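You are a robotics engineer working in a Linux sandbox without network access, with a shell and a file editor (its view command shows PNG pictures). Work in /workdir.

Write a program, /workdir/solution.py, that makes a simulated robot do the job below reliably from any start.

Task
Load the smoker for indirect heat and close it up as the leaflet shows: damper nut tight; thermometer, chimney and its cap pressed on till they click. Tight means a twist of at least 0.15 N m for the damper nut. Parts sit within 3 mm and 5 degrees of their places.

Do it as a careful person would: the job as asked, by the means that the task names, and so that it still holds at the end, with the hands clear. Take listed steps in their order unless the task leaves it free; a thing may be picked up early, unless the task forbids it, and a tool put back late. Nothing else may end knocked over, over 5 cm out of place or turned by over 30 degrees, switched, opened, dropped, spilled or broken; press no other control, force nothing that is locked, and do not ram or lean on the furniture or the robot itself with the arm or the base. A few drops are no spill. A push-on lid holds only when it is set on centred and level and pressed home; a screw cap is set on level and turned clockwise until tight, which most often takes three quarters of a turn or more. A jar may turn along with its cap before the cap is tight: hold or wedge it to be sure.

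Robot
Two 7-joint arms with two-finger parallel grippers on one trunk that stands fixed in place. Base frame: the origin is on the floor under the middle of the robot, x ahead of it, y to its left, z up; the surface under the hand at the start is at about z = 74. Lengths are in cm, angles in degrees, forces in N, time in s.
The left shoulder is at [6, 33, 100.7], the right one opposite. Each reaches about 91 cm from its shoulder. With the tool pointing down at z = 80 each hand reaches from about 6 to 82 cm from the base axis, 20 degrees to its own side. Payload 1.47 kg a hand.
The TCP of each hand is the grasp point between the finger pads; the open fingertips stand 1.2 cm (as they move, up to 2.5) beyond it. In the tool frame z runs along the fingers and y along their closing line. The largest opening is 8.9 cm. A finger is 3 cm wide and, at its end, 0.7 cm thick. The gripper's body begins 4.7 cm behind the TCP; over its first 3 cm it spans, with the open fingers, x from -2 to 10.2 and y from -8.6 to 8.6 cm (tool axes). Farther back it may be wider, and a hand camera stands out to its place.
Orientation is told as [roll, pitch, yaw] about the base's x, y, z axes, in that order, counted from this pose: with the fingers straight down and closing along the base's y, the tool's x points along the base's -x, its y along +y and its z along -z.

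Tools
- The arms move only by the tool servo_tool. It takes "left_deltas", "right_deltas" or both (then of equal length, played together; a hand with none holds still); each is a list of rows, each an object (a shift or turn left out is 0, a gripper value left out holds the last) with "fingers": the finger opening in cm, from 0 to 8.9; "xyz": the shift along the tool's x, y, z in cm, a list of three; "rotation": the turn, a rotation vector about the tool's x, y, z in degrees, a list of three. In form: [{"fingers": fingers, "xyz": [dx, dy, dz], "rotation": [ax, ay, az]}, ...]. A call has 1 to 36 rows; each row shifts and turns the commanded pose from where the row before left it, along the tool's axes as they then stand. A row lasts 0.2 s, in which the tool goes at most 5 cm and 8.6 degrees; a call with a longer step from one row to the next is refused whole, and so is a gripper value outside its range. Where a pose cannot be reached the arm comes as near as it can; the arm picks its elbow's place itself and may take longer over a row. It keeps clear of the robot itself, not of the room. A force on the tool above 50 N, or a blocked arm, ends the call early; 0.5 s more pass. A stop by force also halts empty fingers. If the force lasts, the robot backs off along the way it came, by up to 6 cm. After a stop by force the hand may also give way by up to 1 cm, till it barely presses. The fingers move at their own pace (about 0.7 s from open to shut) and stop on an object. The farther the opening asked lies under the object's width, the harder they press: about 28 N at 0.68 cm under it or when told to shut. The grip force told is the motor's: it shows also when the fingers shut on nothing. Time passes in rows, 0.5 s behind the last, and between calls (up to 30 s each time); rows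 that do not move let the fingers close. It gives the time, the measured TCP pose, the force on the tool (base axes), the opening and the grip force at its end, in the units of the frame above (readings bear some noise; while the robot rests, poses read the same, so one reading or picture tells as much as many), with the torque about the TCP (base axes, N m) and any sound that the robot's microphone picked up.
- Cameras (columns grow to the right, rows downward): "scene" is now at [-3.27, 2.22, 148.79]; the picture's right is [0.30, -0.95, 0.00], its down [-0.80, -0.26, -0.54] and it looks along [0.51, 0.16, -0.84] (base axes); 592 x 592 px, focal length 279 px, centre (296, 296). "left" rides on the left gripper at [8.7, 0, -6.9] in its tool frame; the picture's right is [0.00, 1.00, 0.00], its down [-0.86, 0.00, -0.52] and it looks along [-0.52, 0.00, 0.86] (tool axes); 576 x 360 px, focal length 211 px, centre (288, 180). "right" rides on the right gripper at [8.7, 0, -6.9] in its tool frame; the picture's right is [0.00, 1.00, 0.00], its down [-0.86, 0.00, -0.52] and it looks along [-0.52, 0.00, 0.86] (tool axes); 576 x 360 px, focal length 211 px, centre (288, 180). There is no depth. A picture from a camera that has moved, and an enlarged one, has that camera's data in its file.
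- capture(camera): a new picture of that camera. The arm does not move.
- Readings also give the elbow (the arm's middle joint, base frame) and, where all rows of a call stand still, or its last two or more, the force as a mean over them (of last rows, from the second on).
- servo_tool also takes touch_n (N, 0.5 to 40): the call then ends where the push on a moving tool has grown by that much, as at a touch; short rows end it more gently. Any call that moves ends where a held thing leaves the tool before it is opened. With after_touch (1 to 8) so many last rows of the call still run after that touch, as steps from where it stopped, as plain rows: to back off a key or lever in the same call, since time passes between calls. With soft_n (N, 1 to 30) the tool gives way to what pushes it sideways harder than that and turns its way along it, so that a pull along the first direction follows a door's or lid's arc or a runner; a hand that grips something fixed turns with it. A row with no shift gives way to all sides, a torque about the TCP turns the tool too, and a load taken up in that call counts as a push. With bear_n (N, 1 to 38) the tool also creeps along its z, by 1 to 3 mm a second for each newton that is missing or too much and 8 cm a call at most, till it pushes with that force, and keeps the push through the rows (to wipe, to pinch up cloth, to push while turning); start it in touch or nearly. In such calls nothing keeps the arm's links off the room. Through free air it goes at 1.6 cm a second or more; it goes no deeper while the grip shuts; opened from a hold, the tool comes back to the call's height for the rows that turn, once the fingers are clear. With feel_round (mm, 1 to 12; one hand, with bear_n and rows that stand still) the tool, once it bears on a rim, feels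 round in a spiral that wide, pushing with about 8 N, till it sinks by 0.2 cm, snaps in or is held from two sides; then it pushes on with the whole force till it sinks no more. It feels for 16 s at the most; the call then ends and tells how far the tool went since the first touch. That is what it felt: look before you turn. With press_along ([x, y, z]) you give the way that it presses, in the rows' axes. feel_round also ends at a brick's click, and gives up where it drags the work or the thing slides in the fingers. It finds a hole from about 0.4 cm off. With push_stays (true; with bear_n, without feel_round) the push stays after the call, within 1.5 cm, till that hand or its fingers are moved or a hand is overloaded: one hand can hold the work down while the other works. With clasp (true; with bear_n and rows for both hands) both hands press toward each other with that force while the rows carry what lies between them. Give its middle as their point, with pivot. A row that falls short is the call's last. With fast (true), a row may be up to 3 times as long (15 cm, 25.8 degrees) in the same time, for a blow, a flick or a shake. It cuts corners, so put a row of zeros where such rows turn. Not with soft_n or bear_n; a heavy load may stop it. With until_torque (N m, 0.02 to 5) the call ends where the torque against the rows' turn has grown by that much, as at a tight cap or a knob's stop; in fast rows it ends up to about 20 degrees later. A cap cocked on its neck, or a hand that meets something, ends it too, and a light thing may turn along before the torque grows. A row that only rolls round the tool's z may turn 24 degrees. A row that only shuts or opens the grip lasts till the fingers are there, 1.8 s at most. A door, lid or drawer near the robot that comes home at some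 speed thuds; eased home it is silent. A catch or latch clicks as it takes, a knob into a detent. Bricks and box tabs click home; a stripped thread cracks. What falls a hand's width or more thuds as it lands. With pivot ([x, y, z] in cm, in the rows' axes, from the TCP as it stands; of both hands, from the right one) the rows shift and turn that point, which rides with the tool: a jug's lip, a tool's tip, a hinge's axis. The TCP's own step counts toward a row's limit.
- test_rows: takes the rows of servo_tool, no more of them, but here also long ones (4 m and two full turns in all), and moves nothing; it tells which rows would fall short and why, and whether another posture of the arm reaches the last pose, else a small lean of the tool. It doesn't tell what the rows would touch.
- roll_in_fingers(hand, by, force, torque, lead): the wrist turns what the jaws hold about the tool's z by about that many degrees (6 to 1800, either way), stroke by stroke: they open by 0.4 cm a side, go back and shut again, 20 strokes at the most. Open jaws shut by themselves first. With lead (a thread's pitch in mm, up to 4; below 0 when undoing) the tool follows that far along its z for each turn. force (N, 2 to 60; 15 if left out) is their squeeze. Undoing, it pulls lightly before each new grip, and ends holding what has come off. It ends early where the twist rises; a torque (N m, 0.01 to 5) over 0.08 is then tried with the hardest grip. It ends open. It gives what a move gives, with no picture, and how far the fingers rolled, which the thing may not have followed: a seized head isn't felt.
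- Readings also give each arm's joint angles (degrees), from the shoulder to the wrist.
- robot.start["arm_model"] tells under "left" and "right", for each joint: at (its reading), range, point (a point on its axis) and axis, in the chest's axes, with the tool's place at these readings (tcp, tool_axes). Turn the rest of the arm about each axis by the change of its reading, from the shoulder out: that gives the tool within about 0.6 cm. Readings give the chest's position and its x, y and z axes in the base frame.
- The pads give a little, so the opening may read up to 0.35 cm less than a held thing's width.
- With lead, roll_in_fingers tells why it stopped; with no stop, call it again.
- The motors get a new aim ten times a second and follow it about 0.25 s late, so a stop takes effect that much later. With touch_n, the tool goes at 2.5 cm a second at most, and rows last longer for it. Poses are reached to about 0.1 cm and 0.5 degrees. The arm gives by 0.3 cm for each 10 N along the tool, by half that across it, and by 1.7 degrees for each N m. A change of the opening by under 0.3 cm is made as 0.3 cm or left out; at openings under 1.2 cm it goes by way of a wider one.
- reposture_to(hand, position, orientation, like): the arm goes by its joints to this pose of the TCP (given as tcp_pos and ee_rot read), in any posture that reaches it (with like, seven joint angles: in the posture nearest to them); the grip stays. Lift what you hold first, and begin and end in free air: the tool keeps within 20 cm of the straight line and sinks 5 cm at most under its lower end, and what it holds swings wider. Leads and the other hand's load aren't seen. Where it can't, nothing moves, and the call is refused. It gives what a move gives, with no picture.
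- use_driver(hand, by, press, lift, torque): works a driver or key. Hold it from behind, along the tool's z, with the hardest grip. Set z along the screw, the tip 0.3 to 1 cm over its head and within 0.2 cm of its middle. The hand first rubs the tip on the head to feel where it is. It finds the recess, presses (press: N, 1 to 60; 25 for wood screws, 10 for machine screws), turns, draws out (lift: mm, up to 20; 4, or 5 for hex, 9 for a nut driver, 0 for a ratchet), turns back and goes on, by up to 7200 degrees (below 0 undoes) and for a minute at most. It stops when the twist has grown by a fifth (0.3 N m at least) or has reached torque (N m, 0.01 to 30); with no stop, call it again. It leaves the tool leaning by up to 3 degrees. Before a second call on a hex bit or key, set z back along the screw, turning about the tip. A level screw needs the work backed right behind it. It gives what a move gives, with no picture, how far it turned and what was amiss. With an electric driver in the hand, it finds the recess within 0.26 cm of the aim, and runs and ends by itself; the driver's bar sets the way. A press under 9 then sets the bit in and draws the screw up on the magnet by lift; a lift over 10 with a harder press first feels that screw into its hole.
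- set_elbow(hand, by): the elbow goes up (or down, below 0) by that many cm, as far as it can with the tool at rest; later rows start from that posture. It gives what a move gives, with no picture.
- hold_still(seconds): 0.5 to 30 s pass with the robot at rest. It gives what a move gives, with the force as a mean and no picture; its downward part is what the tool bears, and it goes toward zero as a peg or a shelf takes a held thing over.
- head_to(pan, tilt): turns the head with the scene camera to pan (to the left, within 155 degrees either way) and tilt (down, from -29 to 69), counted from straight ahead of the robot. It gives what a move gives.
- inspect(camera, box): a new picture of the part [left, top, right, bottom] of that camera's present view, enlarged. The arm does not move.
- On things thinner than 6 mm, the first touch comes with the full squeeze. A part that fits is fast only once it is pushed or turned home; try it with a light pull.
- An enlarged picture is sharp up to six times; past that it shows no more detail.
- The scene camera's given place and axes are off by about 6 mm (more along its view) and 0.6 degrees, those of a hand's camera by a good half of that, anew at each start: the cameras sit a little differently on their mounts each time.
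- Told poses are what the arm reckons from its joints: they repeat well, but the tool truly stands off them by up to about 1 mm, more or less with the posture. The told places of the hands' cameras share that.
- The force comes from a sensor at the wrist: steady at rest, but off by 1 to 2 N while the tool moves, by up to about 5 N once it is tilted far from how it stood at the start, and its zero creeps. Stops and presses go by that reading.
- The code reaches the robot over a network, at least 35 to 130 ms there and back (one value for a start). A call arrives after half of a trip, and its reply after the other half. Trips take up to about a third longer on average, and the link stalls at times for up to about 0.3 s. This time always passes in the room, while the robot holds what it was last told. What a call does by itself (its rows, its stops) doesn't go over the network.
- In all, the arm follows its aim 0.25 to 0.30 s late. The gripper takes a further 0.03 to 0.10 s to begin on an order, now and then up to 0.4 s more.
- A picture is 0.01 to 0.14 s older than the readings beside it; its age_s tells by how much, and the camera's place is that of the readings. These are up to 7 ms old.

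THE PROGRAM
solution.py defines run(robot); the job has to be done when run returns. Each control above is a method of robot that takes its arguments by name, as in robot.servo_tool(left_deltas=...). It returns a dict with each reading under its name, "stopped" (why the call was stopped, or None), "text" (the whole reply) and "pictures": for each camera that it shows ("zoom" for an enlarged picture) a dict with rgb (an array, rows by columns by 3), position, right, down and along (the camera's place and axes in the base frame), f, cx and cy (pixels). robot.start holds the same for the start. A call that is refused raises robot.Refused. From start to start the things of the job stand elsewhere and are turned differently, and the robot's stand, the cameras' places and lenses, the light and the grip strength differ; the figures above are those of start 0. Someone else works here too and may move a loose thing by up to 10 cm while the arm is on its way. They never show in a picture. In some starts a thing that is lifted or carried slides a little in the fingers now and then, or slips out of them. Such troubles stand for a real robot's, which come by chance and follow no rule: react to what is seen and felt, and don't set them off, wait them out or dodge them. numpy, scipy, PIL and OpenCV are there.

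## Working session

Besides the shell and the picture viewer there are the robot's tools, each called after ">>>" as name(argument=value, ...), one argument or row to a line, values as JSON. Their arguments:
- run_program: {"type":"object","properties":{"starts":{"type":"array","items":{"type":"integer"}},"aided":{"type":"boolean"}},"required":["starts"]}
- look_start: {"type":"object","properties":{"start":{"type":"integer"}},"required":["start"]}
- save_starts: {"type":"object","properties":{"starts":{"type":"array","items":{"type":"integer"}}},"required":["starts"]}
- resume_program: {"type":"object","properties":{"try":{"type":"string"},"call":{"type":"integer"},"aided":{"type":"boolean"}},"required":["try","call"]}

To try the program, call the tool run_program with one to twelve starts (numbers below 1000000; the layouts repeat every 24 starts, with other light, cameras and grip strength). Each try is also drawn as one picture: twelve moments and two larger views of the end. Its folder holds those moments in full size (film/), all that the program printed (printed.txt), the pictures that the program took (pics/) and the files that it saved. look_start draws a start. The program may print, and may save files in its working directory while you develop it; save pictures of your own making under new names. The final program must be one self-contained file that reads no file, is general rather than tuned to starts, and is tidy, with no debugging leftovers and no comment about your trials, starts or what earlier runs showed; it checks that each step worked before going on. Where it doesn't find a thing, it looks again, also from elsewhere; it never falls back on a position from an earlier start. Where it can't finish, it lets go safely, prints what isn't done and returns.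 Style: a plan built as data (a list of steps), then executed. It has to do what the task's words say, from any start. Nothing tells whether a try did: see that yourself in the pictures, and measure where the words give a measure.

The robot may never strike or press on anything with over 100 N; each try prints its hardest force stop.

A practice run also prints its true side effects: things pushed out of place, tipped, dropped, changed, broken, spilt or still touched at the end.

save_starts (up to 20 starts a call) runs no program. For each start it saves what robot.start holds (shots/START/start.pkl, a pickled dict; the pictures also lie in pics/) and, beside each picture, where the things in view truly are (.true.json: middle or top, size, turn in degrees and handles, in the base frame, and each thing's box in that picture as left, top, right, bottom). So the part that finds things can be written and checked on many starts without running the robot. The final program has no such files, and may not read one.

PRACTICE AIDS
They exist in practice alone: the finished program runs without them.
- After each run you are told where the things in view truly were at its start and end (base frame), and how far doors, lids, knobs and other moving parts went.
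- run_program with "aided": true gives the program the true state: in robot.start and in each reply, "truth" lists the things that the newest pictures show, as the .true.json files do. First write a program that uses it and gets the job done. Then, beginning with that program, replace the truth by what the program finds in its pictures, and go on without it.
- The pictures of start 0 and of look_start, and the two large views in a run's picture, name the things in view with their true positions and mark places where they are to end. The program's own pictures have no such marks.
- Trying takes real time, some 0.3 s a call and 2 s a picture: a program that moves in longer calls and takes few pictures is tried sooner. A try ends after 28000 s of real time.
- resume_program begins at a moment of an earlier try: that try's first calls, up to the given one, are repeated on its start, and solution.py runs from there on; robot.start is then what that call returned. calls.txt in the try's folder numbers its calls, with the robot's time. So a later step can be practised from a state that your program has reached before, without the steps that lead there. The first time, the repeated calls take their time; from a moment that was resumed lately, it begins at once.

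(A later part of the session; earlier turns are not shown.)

```bash
cd /workdir; for s in 18 20 21 22 23 1 2; do sh dev/sm.sh 035_start$s | sed 's/<[^>]*>//g' | cut -c1-700; done; sh dev/sm.sh 035_start14 | sed 's/<[^>]*>//g' | cut -c1-500 | head -24
```

```text
#### 035_start18
|0 find parts c0 |1 baske c48 e0.9/0 T-1,1,0/0 |2 centre baske c88 |3 briqu c88 e0.5/1 T0,1,0/-1 |4 briqu c123 e1.6/1 T0,1,0/0 |5 briqu c156 e0.4/0 T0,0,0/-1 |6 briqu c190 e0.5/0 T1,0,0/0 |7 briqu c230 e0.8/1 T-1,1,0/1 |8 briqu c266 e0.6/0 T0,0,0/0 |9 centre baske c300 |10 stick c300 SLID SLID e2.3/1 T0,-3,0/1 
   !Trying to put the hickory stick in its place: the hickory stick is off its place.
 |10 stick c339 e1.8/1 T-2,-1,0/0 |11 stick c393 e0.4/1 T1,0,0/0 |12 pan c420 e0.9/0 T-1,0,0/0 |13 centre pan c456 |14 baffl c456 e1.2/0 T-1,0,0/0 |15 cup c489 e0.2/0 T0,0,-1/36 |16 grate c531 e0.5/0 T0,0,0/0 |17 brisk c566 e1.9/1 T0,1,0/0 |18 bring dampe c605 |19 bring nut c605 |20 bring therm c605 |21 bring pipe c605 |22 bring cap c605 |23 push back c605 |24 lid c605 e0.3/0 T-1,1,0/0 |25 dampe c641 e0.8/0 T1,0,0/-1 |26 nut c680 e0.3/0 |27 tighten nut c717 |28 therm c730 e0.5/0 |29 press therm c776 |30 pipe c785 e1.1/0 |31 stand up c865 
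   !The chimney cap goes 0.91 cm into the chimney pipe.
   !Trying to stand the chimney pipe the right way up: it is upside down.
 |30 pipe c919 e0.3/0 |31 stand up c989 
   !The chimney cap goes 0.78 cm into the chimney pipe.
 |32 press pipe c1045 |33 cap c1056 e0.7/0 |34 press cap c1099 
   !END calls 1110 t 1839.8 real 2532

#### 035_start20
|0 find parts c0 |1 baske c32 e0.5/0 T-3,-1,0/1 |2 centre baske c68 |3 briqu c68 e2.8/2 T-2,3,0/0  e1.6/2 T2,-1,0/-2 |4 briqu c120 e1.9/0 T0,2,0/0  e2.0/1 T-1,-2,0/-1 |5 briqu c178 e0.9/1 T0,0,0/-2 |6 briqu c212 e1.0/1 T0,1,0/1 |7 briqu c246 
   !Trying to put the briquette in its place: the briquette left the fingers.
 |7 briqu c280 e2.2/5 T1,0,0/-4 e1.1/1 T0,-1,0/-2 |8 briqu c356 e2.8/2 T-3,0,0/-2  e1.9/1 T-1,-2,0/-1 |9 centre baske c407 |10 stick c407 e3.5/0 T-3,-2,0/0 
   !Trying to put the hickory stick in its place: the hickory stick is off its place.
 |10 stick c440 SLID e1.7/2 T1,0,0/-2 |11 stick c484 
   !Trying to put the hickory stick in its place: the hickory stick does not go down.
 |11 stick c576 
   !Trying to put the hickory stick in its place: there is no way to grip the hickory stick.
 |11 stick c588 
   !Trying to put the hickory stick in its place: there is no way to grip the hickory stick.
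 |11 stick c638 
   !Trying to put the hickory stick in its place: there is no way to grip the hickory stick.
   !Not done: put the hickory stick in its place.
   !END calls 652 t 867.4 real 1233

#### 035_start21
|0 find parts c0 |1 baske c32 e0.4/0 T0,-1,0/0 |2 centre baske c68 |3 briqu c68 e2.5/4 T-3,0,0/3 e0.9/0 T0,0,0/-1 |4 briqu c122 e2.6/0 T2,-1,0/0 e0.4/0 T-1,-1,0/0 |5 briqu c177 e0.9/2 T0,-1,0/2 |6 briqu c210 e1.1/1 T-1,0,0/-1 |7 briqu c247 e2.6/2 T1,2,0/1 e1.4/0 T1,-1,0/0 |8 briqu c297 e0.6/0 T0,-2,0/0 |9 centre baske c332 |10 stick c347 e1.3/0 T1,0,0/-1 |11 stick c372 SLID e1.6/0 T0,-2,0/0 |12 pan c397 e0.5/0 T-2,0,0/0 |13 centre pan c433 |14 baffl c433 e0.4/0 T-1,-1,0/0 |15 cup c466 e0.7/0 |16 grate c515 e0.9/0 T0,0,0/0 |17 brisk c560 e0.4/0 T-1,-1,0/0 |18 bring dampe c593 |19 bring nut c593 |20 bring therm c593 |21 bring pipe c593 SLID   |22 bring cap c626 |23 push back c626 |24 lid c626 
   !The chimney cap goes 0.88 cm into the chimney pipe.
   !Trying to stand the chimney pipe the right way up: it is upside down.
 |30 pipe c892 e0.5/0 |31 stand up c967 
   !The chimney cap goes 0.79 cm into the chimney pipe.
 |32 press pipe c1018 |33 cap c1029 e0.3/0 |34 press cap c1072 
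   !END calls 1082 t 1732.1 real 2525

#### 035_start22
|0 find parts c0 |1 baske c42 e1.2/0 T-1,1,0/0 |2 centre baske c81 |3 briqu c81 e3.0/1 T0,-2,0/0 e0.3/0 T-1,0,0/1 |4 briqu c132  e0.2/1 T0,0,0/0 |5 briqu c167 e0.3/2 T0,0,0/2 |6 briqu c204 e0.1/0 T0,0,0/0 |7 briqu c238 e0.5/1 T0,0,0/0 |8 briqu c271 
   !Trying to put the briquette in its place: the briquette is hemmed in.
 |8 briqu c293   e1.1/1 T1,0,0/1 |9 centre baske c430 |10 stick c430 e1.1/0 T0,0,0/0 |11 stick c455 e2.0/6 T-2,0,0/6 
   !Trying to put the hickory stick in its place: the hickory stick is off its place.
 |11 stick c491 e0.5/0 T1,0,0/0 |12 pan c537 SLID e1.1/0 T-3,2,0/0 |13 centre pan c574 |14 baffl c574 e0.8/0 T-1,0,0/0 |15 cup c608 e0.5/0 T-1,0,-1/42 |16 grate c657 e0.5/0 T-1,-1,0/0 |17 brisk c691 SLID e1.0/0 T-1,0,0/1 |18 bring dampe c723 |19 bring nut c723 |20 bring therm c723 |21 bring pipe c723 |22 bring cap c723 |23 push back c723 |24 lid c723 e0.4/0 T0,-1,0/0 |25 dampe c759 e0.6/0 T0,0,0/0 |26 nut c802 e0.5/0 |27 tighten nut c843 |28 therm c858 e1.4/0 |29 press therm c902 |30 pipe c911 e0.4/0 |31 stand up c989 
   !The chimney cap goes 0.77 cm into the chimney pipe.
 |32 press pipe c1044 |33 cap c1057 e0.4/0 |34 press cap c1099 
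   !END calls 1108 t 1855.5 real 2542

#### 035_start23
|0 find parts c0 |1 baske c38 e0.8/0 T-1,-2,0/0 |2 centre baske c76 |3 briqu c76 e2.2/2 T-2,-2,0/2  e1.2/0 T1,-1,0/0 |4 briqu c128 e2.9/0 T3,0,0/0 e0.9/0 T0,0,0/0 |5 briqu c187 e2.9/2 T-3,0,0/-1 e0.5/0 T0,0,0/1 |6 briqu c239 e2.6/0 T-2,-1,0/2  e1.3/1 T1,1,0/1 |7 briqu c295 e0.6/0 T0,0,0/0 |8 briqu c331 e1.8/3 T-2,0,0/2 e0.7/1 T0,1,0/1 |9 centre baske c384 |10 stick c384 e2.4/0 T-2,2,0/1 
   !Trying to put the hickory stick in its place: the hickory stick is off its place.
 |10 stick c424 SLID e1.6/1 T-2,0,0/1 |11 stick c470 e0.7/1 T0,1,0/0 |12 pan c496 
   !Trying to put the drip pan in its place: the drip pan is not where it was.
 |12 pan c517 e2.3/0 T-2,2,0/0 |5 briqu c617 e9.3/1 T0,0,0/1 
   !Trying to put the briquette in its place: the briquette is off its place.
 |5 briqu c628 
   !Trying to put the briquette in its place: there is no way to grip the briquette.
 |5 briqu c643 
   !Trying to put the briquette in its place: there is no way to grip the briquette.
 |5 briqu c694 
   !Trying to put the briquette in its place: there is no way to grip the briquette.
   !Not done: put the briquette in its place.
   !END calls 711 t 953.9 real 1369

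#### 035_start1
|0 find parts c0 |1 baske c32  
   !Trying to put the charcoal basket in its place: the charcoal basket is not where it was.
 |1 baske c56 e2.0/0 T-1,1,0/0 |2 centre baske c110 |3 briqu c125 e2.9/0 T-3,0,0/0 e1.0/1 T0,1,0/0 |4 briqu c180 
   !Trying to put the briquette in its place: the briquette left the fingers.
 |4 briqu c207 e0.4/0 T-1,0,0/0 |5 briqu c265 e0.9/6 T0,0,0/5 e0.1/3 T-1,0,0/1 |6 briqu c315 SLID e2.1/0 T0,-2,0/-1 e1.4/0 T1,2,0/-1 |7 briqu c366 e0.6/2 T0,0,0/1 |8 briqu c402 e1.0/1 T0,-1,0/0 |9 centre baske c441 |10 stick c441 e1.8/2 T-2,-2,0/-3 |11 stick c466 SLID e0.4/1 T-1,-1,0/-1 |12 pan c491 SLID e1.7/1 T-2,2,0/1 |13 centre pan c533 |14 baffl c533 e0.4/0 T-2,1,0/0 |15 cup c565 e1.2/0 |16 grate c602 e0.5/0 T-1,0,0/-1 |17 brisk c634 e1.2/0 T-1,0,0/-1 |18 bring dampe c667 |19 bring nut c667 SLID   |20 bring therm c694 |21 bring pipe c694 |22 bring cap c694 |23 push back c694 |24 lid c694 
   !Trying to put the lid in its place: the lid left the fingers.
 |24 lid c729 e1.0/0 T-2,-1,0/0 |25 dampe c768 e0.3/0 T0,1,0/0 |26 nut c804 e1.2/0 |27 tighten nut c848 |28 therm c862 e1.7/0 |29 press therm c909 
   !Trying to press the thermometer home: no hand can get at the thermometer.
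 |29 press therm c921 
   !Trying to press the thermometer home: no hand can get at the thermometer.
 |29 press therm c933 |30 pipe c981 e0.9/0 |31 stand up c1024 
   !The chimney cap goes 0.76 cm into the chimney pipe.
 |32 press pipe c1082 |33 cap c1094 e1.7/0 |34 press cap c1144 
   !END calls 1147 t 1719.4 real 2499

#### 035_start14
|0 find parts c0 |1 baske c33  
   !Trying to put the charcoal basket in its place: the charcoal basket is not where it was.
 |1 baske c57 e0.8/0 T0,1,0/0 |2 centre baske c107 |3 briqu c107 SLID   SLID e2.6/2 T-3,-1,0/-2  e0.8/1 T0,1,0/-1 |4 briqu c205 e3.1/0 T-1,-3,0/0  e1.5/1 T0,1,0/0 |5 briqu c258 e0.1/1 T0,0,0/0 |6 briqu c291 e0.4/3 T0,1,0/-2 e1.1/0 T0,1,0/1 |7 briqu c342 e2.0/1 T2,2,0/1  e1.4/0 T-1,0,0/0 |8 briqu c392 e2.4/4 T1,-2,0/3  e1.3/1 T0,2,0/0 |9 centre baske c444        |10 stick c460 e1.5/2 T0,-2,0/-2 |11 stick c489 e1.5/0 T1,0,0/0 |12 pan c515 e1.0/0 T-1,0,0/0 |13 centre pan c557 |14 baffl c557 e0.9/0 T-1,1,0/0 |15 cup c589 e0.8/0 |16 grate c626 e0.2/0 T-1,0,0/0 |17 brisk c661 e0.4/0 T-1,-1,0/0 |18 bring dampe c696 SLID     |19 bring nut c776 |20 bring therm c776 |21 bring pipe c776 |22 bring cap c
   !Trying to push the firebox back: it does not slide.
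 |23 push back c829 SLID  |1 baske c858 e4.5/0 T1,4,0/0 |2 centre baske c867 
   !Trying to centre the charcoal basket: the charcoal basket is off its place.
 |2 centre baske c867 
   !Trying to centre the charcoal basket: the charcoal basket is off its place.
 |2 centre baske c867  |1 baske c915 e5.0/1 T1,4,0/0 |2 centre baske c926 
   !Trying to centre the charcoal basket: the charcoal basket is off its place.
 |2 centre baske c926 
   !Trying to centre the charcoal basket: the charcoal basket is off its place.
 |2 centre baske c926 |1 baske c974 e4.6/0 T1,4,0/0 |2 centre baske c985 
   !Trying to centre the charcoal basket: the charcoal basket is off its place.
 |2 centre baske c985 
   !Trying to centre the charcoal basket: the charcoal basket is off its place.
 |2 centre baske c985 |1 baske c1034 e4.5/0 T1,4,0/0 |2 centre baske c1045 
   !Trying to centre the charcoal basket: the charcoal basket is off its place.
 |2 centre baske c1045 
   !Trying to centre the charcoal basket: the charcoal basket is off its place.
 |2 centre baske c1045 |1 baske c1093 e4.5/0 T1,4,0/0 |2 centre baske c1104 
   !Trying to centre the charcoal basket: the charcoal basket is off its place.
 |2 centre baske c1104 
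   !Trying to centre the charcoal basket: the charcoal basket is off its place.
 |2 centre baske c1104 |1 baske c1153 e4.2/0 T1,4,0/0 |2 centre baske c1164 
   !Trying to centre the charcoal basket: the charcoal basket is off its place.
 |2 centre baske c1164 
   !Trying to centre the charcoal basket: the charcoal basket is off its place.
 |2 centre baske c1164 |1 baske c1212 e4.4/0 T1,4,0/0 |2 centre baske c1223 
   !Trying to centre the charcoal basket: the charcoal basket is off its place.
 |2 centre baske c1223 
   !Trying to centre the charcoal basket: the charcoal basket is off its place.
 |2 centre baske c1223 |1 baske c1271 e4.4/0 T1,4,0/0 |2 centre baske c1282 
   !Trying to centre the charcoal basket: the charcoal basket is off its place.
 |2 centre baske c1282 
   !Trying to centre the charcoal basket: the charcoal basket is off its place.
 |2 centre baske c1282 |1 baske c1330 e4.0/0 T1,4,0/0 |2 centre baske c1341 
   !Trying to centre the charcoal basket: the charcoal basket is off its place.
 |2 centre baske c1341 
   !Trying to centre the charcoal basket: the charcoal basket is off its place.
 |2 centre baske c1341 |1 baske c1390 e4.5/0 T1,4,0/0 |2 centre baske c1401 
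   !Trying to centre the charcoal basket: the charcoal basket is off its place.
 |2 centre baske c1401 
   !Trying to centre the charcoal basket: the charcoal basket is off its place.
 |2 centre baske c1401 |1 baske c1449 e4.4/0 T1,4,0/0 |2 centre baske c1460 
   !Trying to centre the charcoal basket: the charcoal basket is off its place.
 |2 centre baske c1460 
   !Trying to centre the charcoal basket: the charcoal basket is off its place.
 |2 centre baske c1460 |1 baske c1537 e4.4/0 T1,4,0/0 |2 centre baske c1548 
   !Trying to centre the charcoal basket: the charcoal basket is off its place.
 |2 centre baske c1548 
   !Trying to centre the charcoal basket: the charcoal basket is off its place.
 |2 centre baske c1548 |1 baske c1596 e4.1/0 T1,4,0/0 |2 centre baske c1607 
   !Trying to centre the charcoal basket: the charcoal basket is off its place.
 |2 centre baske c1607 
   !Trying to centre the charcoal basket: the charcoal basket is off its place.
 |2 centre baske c1607 |1 baske c1655 e4.5/0 T1,4,0/0 |2 centre baske c1666 
   !Trying to centre the charcoal basket: the charcoal basket is off its place.
 |2 centre baske c1666 
   !Trying to centre the charcoal basket: the charcoal basket is off its place.
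 |2 centre baske c1666 |1 baske c1715 e4.1/0 T1,4,0/0 |2 centre baske c1726 
   !Trying to centre the charcoal basket: the charcoal basket is off its place.
 |2 centre baske c1726 
   !Trying to centre the charcoal basket: the charcoal basket is off its place.
 |2 centre baske c1726 |1 baske c1791 e5.2/0 T1,4,0/0 |2 centre baske c1800 
   !Trying to centre the charcoal basket: the charcoal basket is off its place.
 |2 centre baske c1800 
   !Trying to centre the charcoal basket: the charcoal basket is off its place.
 |2 centre baske c1800 |1 baske c1848 e4.3/0 T1,4,0/0 |2 centre baske c1859 
   !Trying to centre the charcoal basket: the charcoal basket is off its place.
 |2 centre baske c1859 
   !Trying to centre the charcoal basket: the charcoal basket is off its place.
 |2 centre baske c1859 |1 baske c1915 e5.1/0 T1,4,0/0 |2 centre baske c1924 
   !Trying to centre the charcoal basket: the charcoal basket is off its place.
 |2 centre baske c1924 
   !Trying to centre the charcoal basket: the charcoal basket is off its place.
 |2 centre baske c1924 |1 baske c1972 e4.4/0 T1,4,0/0 |2 centre baske c1983 
   !Trying to centre the charcoal basket: the charcoal basket is off its place.
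 |2 centre baske c1983 
   !Trying to centre the charcoal basket: the charcoal basket is off its place.
 |2 centre baske c1983 |1 baske c2031 e4.2/0 T1,4,0/0 |2 centre baske c2042 
   !Trying to centre the charcoal basket: the charcoal basket is off its place.
 |2 centre baske c2042 
   !Trying to centre the charcoal basket: the charcoal basket is off its place.
 |2 centre baske c2042 |1 baske c2091 e4.3/0 T1,4,0/0 |2 centre baske c2102 
   !Trying to centre the charcoal basket: the charcoal basket is off its place.
 |2 centre baske c2102 
   !Trying to centre the charcoal basket: the charcoal basket is off its place.
 |2 centre baske c2102 |1 baske c2150 e3.9/0 T1,4,0/0 |2 centre baske c2161 
   !Trying to centre the charcoal basket: the charcoal basket is off its place.
 |2 centre baske c2161 
   !Trying to centre the charcoal basket: the charcoal basket is off its place.
 |2 centre baske c2161 |1 baske c2209 e4.2/0 T1,4,0/0 |2 centre baske c2220 
   !Trying to centre the charcoal basket: the charcoal basket is off its place.
 |2 centre baske c2220 
   !Trying to centre the charcoal basket: the charcoal basket is off its place.
 |2 centre baske c2220 |1 baske c2268 e4.8/0 T1,4,0/0 |2 centre baske c2279 
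   !Trying to centre the charcoal basket: the charcoal basket is off its place.
 |2 centre baske c2279 
   !Trying to centre the charcoal basket: the charcoal basket is off its place.
 |2 centre baske c2279 |1 baske c2352 e4.5/0 T1,4,0/0 |2 centre baske c2361 
   !Trying to centre the charcoal basket: the charcoal basket is off its place.
 |2 centre baske c2361 
   !Trying to centre the charcoal basket: the charcoal basket is off its place.
 |2 centre baske c2361 |1 baske c2447 e4.3/0 T1,4,0/0 |2 centre baske c2456 
   !Trying to centre the charcoal basket: the charcoal basket is off its place.
< truncated lines 187-497 >
...e baske c8430 |1 baske c8509 e6.0/0 T1,4,0/0 |2 centre baske c8518 
   !Trying to centre the charcoal basket: the charcoal basket is off its place.
 |2 centre baske c8518 
   !Trying to centre the charcoal basket: the charcoal basket is off its place.
 |2 centre baske c8518 |1 baske c8563 e6.0/0 T1,4,0/0 |2 centre baske c8572 
   !Trying to centre the charcoal basket: the charcoal basket is off its place.
 |2 centre baske c8572 
   !Trying to centre the charcoal basket: the charcoal basket is off its place.
 |2 centre baske c8572 |1 baske c8654 e6.0/0 T1,4,0/0 |2 centre baske c8663 
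   !Trying to centre the charcoal basket: the charcoal basket is off its place.
 |2 centre baske c8663 
   !Trying to centre the charcoal basket: the charcoal basket is off its place.
 |2 centre baske c8663 |1 baske c8739 e5.7/0 T1,4,0/0 |2 centre baske c8748 
   !Trying to centre the charcoal basket: the charcoal basket is off its place.
 |2 centre baske c8748 
   !Trying to centre the charcoal basket: the charcoal basket is off its place.
 |2 centre baske c8748 |1 baske c8797 e4.6/0 T1,4,0/0 |2 centre baske c8808 
   !Trying to centre the charcoal basket: the charcoal basket is off its place.
 |2 centre baske c8808 
   !Trying to centre the charcoal basket: the charcoal basket is off its place.
 |2 centre baske c8808 |1 baske c8856 e6.1/0 T1,4,0/0 |2 centre baske c8867 
   !Trying to centre the charcoal basket: the charcoal basket is off its place.
 |2 centre baske c8867 
   !Trying to centre the charcoal basket: the charcoal basket is off its place.
 |2 centre baske c8867 |1 baske c8912 e4.2/0 T1,4,0/0 |2 centre baske c8921 
   !Trying to centre the charcoal basket: the charcoal basket is off its place.
 |2 centre baske c8921 
   !Trying to centre the charcoal basket: the charcoal basket is off its place.
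 |2 centre baske c8921 |1 baske c8966 e5.6/0 T1,4,0/0 |2 centre baske c8975 
   !Trying to centre the charcoal basket: the charcoal basket is off its place.
 |2 centre baske c8975 
   !Trying to centre the charcoal basket: the charcoal basket is off its place.
 |2 centre baske c8975 |1 baske c9021 e5.5/0 T1,4,0/0 |2 centre baske c9030 
   !Trying to centre the charcoal basket: the charcoal basket is off its place.
 |2 centre baske c9030 
   !Trying to centre the charcoal basket: the charcoal basket is off its place.
 |2 centre baske c9030 |1 baske c9075 e5.6/0 T1,4,0/0 |2 centre baske c9084 
   !Trying to centre the charcoal basket: the charcoal basket is off its place.
 |2 centre baske c9084 
   !Trying to centre the charcoal basket: the charcoal basket is off its place.
 |2 centre baske c9084 |1 baske c9132 e4.7/0 T1,4,0/0 |2 centre baske c9143 
   !Trying to centre the charcoal basket: the charcoal basket is off its place.
 |2 centre baske c9143 
   !Trying to centre the charcoal basket: the charcoal basket is off its place.
 |2 centre baske c9143 |1 baske c9188 e6.0/0 T1,4,0/0 |2 centre baske c9197 
   !Trying to centre the charcoal basket: the charcoal basket is off its place.
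 |2 centre baske c9197 
   !Trying to centre the charcoal basket: the charcoal basket is off its place.
 |2 centre baske c9197 |1 baske c9246 e4.4/0 T1,4,0/0 |2 centre baske c9257 
   !Trying to centre the charcoal basket: the charcoal basket is off its place.
 |2 centre baske c9257 
   !Trying to centre the charcoal basket: the charcoal basket is off its place.
 |2 centre baske c9257 |1 baske c9305 e4.2/0 T1,4,0/0 |2 centre baske c9316 
   !Trying to centre the charcoal basket: the charcoal basket is off its place.
 |2 centre baske c9316 
   !Trying to centre the charcoal basket: the charcoal basket is off its place.
 |2 centre baske c9316 |1 baske c9361 e4.4/0 T1,4,0/0 |2 centre baske c9370 
   !Trying to centre the charcoal basket: the charcoal basket is off its place.
 |2 centre baske c9370 
   !Trying to centre the charcoal basket: the charcoal basket is off its place.
 |2 centre baske c9370 |1 baske c9449 e1.4/0 T1,4,0/0 |2 centre baske c9452 |3 briqu c9452 
   !Trying to put the briquette in its place: there is no way to grip the briquette.
 |3 briqu c9452 
   !Trying to put the briquette in its place: there is no way to grip the briquette.
 |3 briqu c9467 e1.3/1 T1,0,0/-1 |1 baske c9552 e5.8/1 T1,4,0/0 |2 centre baske c9561 
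   !Trying to centre the charcoal basket: the charcoal basket is off its place.
 |2 centre baske c9561 
   !Trying to centre the charcoal basket: the charcoal basket is off its place.
 |2 centre baske c9561 |1 baske c9629 e4.7/0 T1,4,0/0 |2 centre baske c9640 
   !Trying to centre the charcoal basket: the charcoal basket is off its place.
 |2 centre baske c9640 
   !Trying to centre the charcoal basket: the charcoal basket is off its place.
 |2 centre baske c9640 |1 baske c9716 e4.2/0 T1,4,0/0 |2 centre baske c9727 
   !Trying to centre the charcoal basket: the charcoal basket is off its place.
 |2 centre baske c9727 
   !Trying to centre the charcoal basket: the charcoal basket is off its place.
 |2 centre baske c9727 |1 baske c9775 e4.2/0 T1,4,0/0 |2 centre baske c9786 
   !Trying to centre the charcoal basket: the charcoal basket is off its place.
 |2 centre baske c9786 
   !Trying to centre the charcoal basket: the charcoal basket is off its place.
 |2 centre baske c9786 |1 baske c9858 e4.5/0 T1,4,0/0 |2 centre baske c9867 
   !Trying to centre the charcoal basket: the charcoal basket is off its place.
 |2 centre baske c9867 
   !Trying to centre the charcoal basket: the charcoal basket is off its place.
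 |2 centre baske c9867 |1 baske c9940 e1.4/0 T1,4,0/0 |2 centre baske c9943 |3 briqu c9943 
   !Trying to put the briquette in its place: there is no way to grip the briquette.
 |3 briqu c9943 
   !Trying to put the briquette in its place: the briquette is not where it was.
 |3 briqu c9974 
   !Trying to put the briquette in its place: the briquette is not where it was.
 |3 briqu c10117 
   !Trying to put the briquette in its place: the briquette is not where it was.
   !Not done: put the briquette in its place.
   !END calls 10162 t 16756.2 real 17406

#### 035_start18
|0 find parts c0 |1 baske c48 e0.9/0 T-1,1,0/0 |2 centre baske c88 |3 briqu c88 e0.5/1 T0,1,0/-1 |4 briqu c123 e1.6/1 T0,1,0/0 |5 briqu c156 e0.4/0 T0,0,0/-1 |6 briqu c190 e0.5/0 T1,0,0/0 |7 briqu c230 e0.8/1 T-1,1,0/1 |8 briqu c266 e0.6/0 T0,0,0/0 |9 centre baske c300 |10 stick c300 SLID SLID e2.3/1 T0,-3,0/1 
   !Trying to put the hickory stick in its place: the hickory stick is off its place.
 |10 stick c339 e1.8/1 T-2,-1,0/0 |11 stick c393 e0.4/1 T1,0,0/0 |12 pan c420 e0.9/0 T-1,0,0/0 |13 centre pan c456 |14 baffl c456 e1.2/0 T-1,0,0/0 |15 cup c489 e0.2/0 T0,0,-1/36 |16 grate c531 e0.5/0 T0,0,0/0 |17 brisk c566 e1.9/1 T0,1,0/0 |18 bring dampe c605 |19 bring nut c605 |20 bring therm c605 |21 bring pipe c605 |22 bring cap c605 |23 push back c605 |24 lid c605 e0.3/0 T-1,1,0/0 |25 dampe c641 e0.8/0 T1,0,0/-1 |26 nut c680 e0.3/0 |27 tighten nut c717 |28 therm c730 e0.5/0 |29 press therm c776 |30 pipe c785 e1.1/0 |31 stand up c865 
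   !The chimney cap goes 0.91 cm into the chimney pipe.
   !Trying to stand the chimney pipe the right way up: it is upside down.
 |30 pipe c919 e0.3/0 |31 stand up c989 
   !The chimney cap goes 0.78 cm into the chimney pipe.
 |32 press pipe c1045 |33 cap c1056 e0.7/0 |34 press cap c1099 
   !END calls 1110 t 1839.8 real 2532

#### 035_start2
|0 find parts c0 |1 baske c32 e4.6/0 T-1,-2,0/1 |2 centre baske c72   |3 briqu c107 e1.3/2 T1,2,0/1 |4 briqu c141 e1.2/0 T-1,1,0/0 |5 briqu c175 e0.4/1 T0,0,0/0 |6 briqu c210 SLID e1.1/0 T1,-1,0/0 |7 briqu c245 e1.9/3 T0,-1,0/1 e0.5/1 T0,1,0/-1 |8 briqu c295 SLID e2.7/0 T-2,3,0/0  e1.9/1 T0,-2,0/-1 |9 centre baske c347 |10 stick c347 e2.6/0 T-1,-3,0/0 
   !Trying to put the hickory stick in its place: the hickory stick is off its place.
 |10 stick c382 e1.8/3 T-2,-1,0/-3 |11 stick c428 SLID e1.6/1 T1,-1,0/-1 |12 pan c453 e0.5/0 T-2,0,0/0 |13 centre pan c494 |14 baffl c494 e1.6/0 T-1,0,0/1 |15 cup c532  
   !Trying to put the grease cup in its place: the grease cup is nowhere to be seen.
 |15 cup c643 
   !Trying to put the grease cup in its place: the grease cup is nowhere to be seen.
 |15 cup c739 
   !Trying to put the grease cup in its place: the grease cup is nowhere to be seen.
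 |15 cup c883 
   !Trying to put the grease cup in its place: the grease cup is nowhere to be seen.
   !Not done: put the grease cup in its place.
   !END calls 970 t 1509.2 real 2132

#### 035_start20
|0 find parts c0 |1 baske c32 e0.5/0 T-3,-1,0/1 |2 centre baske c68 |3 briqu c68 e2.8/2 T-2,3,0/0  e1.6/2 T2,-1,0/-2 |4 briqu c120 e1.9/0 T0,2,0/0  e2.0/1 T-1,-2,0/-1 |5 briqu c178 e0.9/1 T0,0,0/-2 |6 briqu c212 e1.0/1 T0,1,0/1 |7 briqu c246 
   !Trying to put the briquette in its place: the briquette left the fingers.
 |7 briqu c280 e2.2/5 T1,0,0/-4 e1.1/1 T0,-1,0/-2 |8 briqu c356 e2.8/2 T-3,0,0/-2  e1.9/1 T-1,-2,0/-1 |9 centre baske c407 |10 stick c407 e3.5/0 T-3,-2,0/0 
   !Trying to put the hickory stick in its place: the hickory stick is off its place.
 |10 stick c440 SLID e1.7/2 T1,0,0/-2 |11 stick c484 
   !Trying to put the hickory stick in its place: the hickory stick does not go down.
 |11 stick c576 
   !Trying to put the hickory stick in its place: there is no way to grip the hickory stick.
 |11 stick c588 
   !Trying to put the hickory stick in its place: there is no way to grip the hickory stick.
 |11 stick c638 
   !Trying to put the hickory stick in its place: there is no way to grip the hickory stick.
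   !Not done: put the hickory stick in its place.
   !END calls 652 t 867.4 real 1233

#### 035_start21
|0 find parts c0 |1 baske c32 e0.4/0 T0,-1,0/0 |2 centre baske c68 |3 briqu c68 e2.5/4 T-3,0,0/3 e0.9/0 T0,0,0/-1 |4 briqu c122 e2.6/0 T2,-1,0/0 e0.4/0 T-1,-1,0/0 |5 briqu c177 e0.9/2 T0,-1,0/2 |6 briqu c210 e1.1/1 T-1,0,0/-1 |7 briqu c247 e2.6/2 T1,2,0/1 e1.4/0 T1,-1,0/0 |8 briqu c297 e0.6/0 T0,-2,0/0 |9 centre baske c332 |10 stick c347 e1.3/0 T1,0,0/-1 |11 stick c372 SLID e1.6/0 T0,-2,0/0 |12 pan c397 e0.5/0 T-2,0,0/0 |13 centre pan c433 |14 baffl c433 e0.4/0 T-1,-1,0/0 |15 cup c466 e0.7/0 |16 grate c515 e0.9/0 T0,0,0/0 |17 brisk c560 e0.4/0 T-1,-1,0/0 |18 bring dampe c593 |19 bring nut c593 |20 bring therm c593 |21 bring pipe c593 SLID   |22 bring cap c626 |23 push back c626 |24 lid c626 
   !The chimney cap goes 0.88 cm into the chimney pipe.
   !Trying to stand the chimney pipe the right way up: it is upside down.
 |30 pipe c892 e0.5/0 |31 stand up c967 
   !The chimney cap goes 0.79 cm into the chimney pipe.
 |32 press pipe c1018 |33 cap c1029 e0.3/0 |34 press cap c1072 
   !END calls 1082 t 1732.1 real 2525

#### 035_start22
|0 find parts c0 |1 baske c42 e1.2/0 T-1,1,0/0 |2 centre baske c81 |3 briqu c81 e3.0/1 T0,-2,0/0 e0.3/0 T-1,0,0/1 |4 briqu c132  e0.2/1 T0,0,0/0 |5 briqu c167 e0.3/2 T0,0,0/2 |6 briqu c204 e0.1/0 T0,0,0/0 |7 briqu c238 e0.5/1 T0,0,0/0 |8 briqu c271 
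   !Trying to put the briquette in its place: the briquette is hemmed in.
 |8 briqu c293   e1.1/1 T1,0,0/1 |9 centre baske c430 |10 stick c430 e1.1/0 T0,0,0/0 |11 stick c455 e2.0/6 T-2,0,0/6 
   !Trying to put the hickory stick in its place: the hickory stick is off its place.
 |11 stick c491 e0.5/0 T1,0,0/0 |12 pan c537 SLID e1.1/0 T-3,2,0/0 |13 centre pan c574 |14 baffl c574 e0.8/0 T-1,0,0/0 |15 cup c608 e0.5/0 T-1,0,-1/42 |16 grate c657 e0.5/0 T-1,-1,0/0 |17 brisk c691 SLID e1.0/0 T-1,0,0/1 |18 bring dampe c723 |19 bring nut c723 |20 bring therm c723 |21 bring pipe c723 |22 bring cap c723 |23 push back c723 |24 lid c723 e0.4/0 T0,-1,0/0 |25 dampe c759 e0.6/0 T0,0,0/0 |26 nut c802 e0.5/0 |27 tighten nut c843 |28 therm c858 e1.4/0 |29 press therm c902 |30 pipe c911 e0.4/0 |31 stand up c989 
   !The chimney cap goes 0.77 cm into the chimney pipe.
 |32 press pipe c1044 |33 cap c1057 e0.4/0 |34 press cap c1099 
   !END calls 1108 t 1855.5 real 2542

#### 035_start23
|0 find parts c0 |1 baske c38 e0.8/0 T-1,-2,0/0 |2 centre baske c76 |3 briqu c76 e2.2/2 T-2,-2,0/2  e1.2/0 T1,-1,0/0 |4 briqu c128 e2.9/0 T3,0,0/0 e0.9/0 T0,0,0/0 |5 briqu c187 e2.9/2 T-3,0,0/-1 e0.5/0 T0,0,0/1 |6 briqu c239 e2.6/0 T-2,-1,0/2  e1.3/1 T1,1,0/1 |7 briqu c295 e0.6/0 T0,0,0/0 |8 briqu c331 e1.8/3 T-2,0,0/2 e0.7/1 T0,1,0/1 |9 centre baske c384 |10 stick c384 e2.4/0 T-2,2,0/1 
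   !Trying to put the hickory stick in its place: the hickory stick is off its place.
 |10 stick c424 SLID e1.6/1 T-2,0,0/1 |11 stick c470 e0.7/1 T0,1,0/0 |12 pan c496 
   !Trying to put the drip pan in its place: the drip pan is not where it was.
 |12 pan c517 e2.3/0 T-2,2,0/0 |5 briqu c617 e9.3/1 T0,0,0/1 
   !Trying to put the briquette in its place: the briquette is off its place.
 |5 briqu c628 
   !Trying to put the briquette in its place: there is no way to grip the briquette.
 |5 briqu c643 
   !Trying to put the briquette in its place: there is no way to grip the briquette.
 |5 briqu c694 
   !Trying to put the briquette in its place: there is no way to grip the briquette.
   !Not done: put the briquette in its place.
   !END calls 711 t 953.9 real 1369

#### 035_start14
|0 find parts c0 |1 baske c33  
   !Trying to put the charcoal basket in its place: the charcoal basket is not where it was.
 |1 baske c57 e0.8/0 T0,1,0/0 |2 centre baske c107 |3 briqu c107 SLID   SLID e2.6/2 T-3,-1,0/-2  e0.8/1 T0,1,0/-1 |4 briqu c205 e3.1/0 T-1,-3,0/0  e1.5/1 T0,1,0/0 |5 briqu c258 e0.1/1 T0,0,0/0 |6 briqu c291 e0.4/3 T0,1,0/-2 e1.1/0 T0,1,0/1 |7 briqu c342 e2.0/1 T2,2,0/1  e1.4/0 T-1,0,0/0 |8 briqu c392 e2.4/4 T1,-2,0/3  e1.3/1 T0,2,0/0 |9 centre baske c444        |10 stick c460 e1.5/2 T0,-2,0/-2 |11 stick c489 e1.5/0 T1,0,0/0 |12 pan c515 e1.0/0 T-1,0,0/0 |13 centre pan c557 |14 baffl c557 e0.9/0 
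   !Trying to push the firebox back: it does not slide.
 |23 push back c829 SLID  |1 baske c858 e4.5/0 T1,4,0/0 |2 centre baske c867 
   !Trying to centre the charcoal basket: the charcoal basket is off its place.
 |2 centre baske c867 
   !Trying to centre the charcoal basket: the charcoal basket is off its place.
 |2 centre baske c867  |1 baske c915 e5.0/1 T1,4,0/0 |2 centre baske c926 
   !Trying to centre the charcoal basket: the charcoal basket is off its place.
 |2 centre baske c926 
   !Trying to centre the charcoal basket: the charcoal basket is off its place.
 |2 centre baske c926 |1 baske c974 e4.6/0 T1,4,0/0 |2 centre baske c985 
   !Trying to centre the charcoal basket: the charcoal basket is off its place.
 |2 centre baske c985 
   !Trying to centre the charcoal basket: the charcoal basket is off its place.
 |2 centre baske c985 |1 baske c1034 e4.5/0 T1,4,0/0 |2 centre baske c1045 
   !Trying to centre the charcoal basket: the charcoal basket is off its place.
 |2 centre baske c1045 
   !Trying to centre the charcoal basket: the charcoal basket is off its place.
 |2 centre baske c1045 |1 baske c1093 e4.5/0 T1,4,0/0 |2 centre baske c1104 
   !Trying to centre the charcoal basket: the charcoal basket is off its place.
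 |2 centre baske c1104 
```

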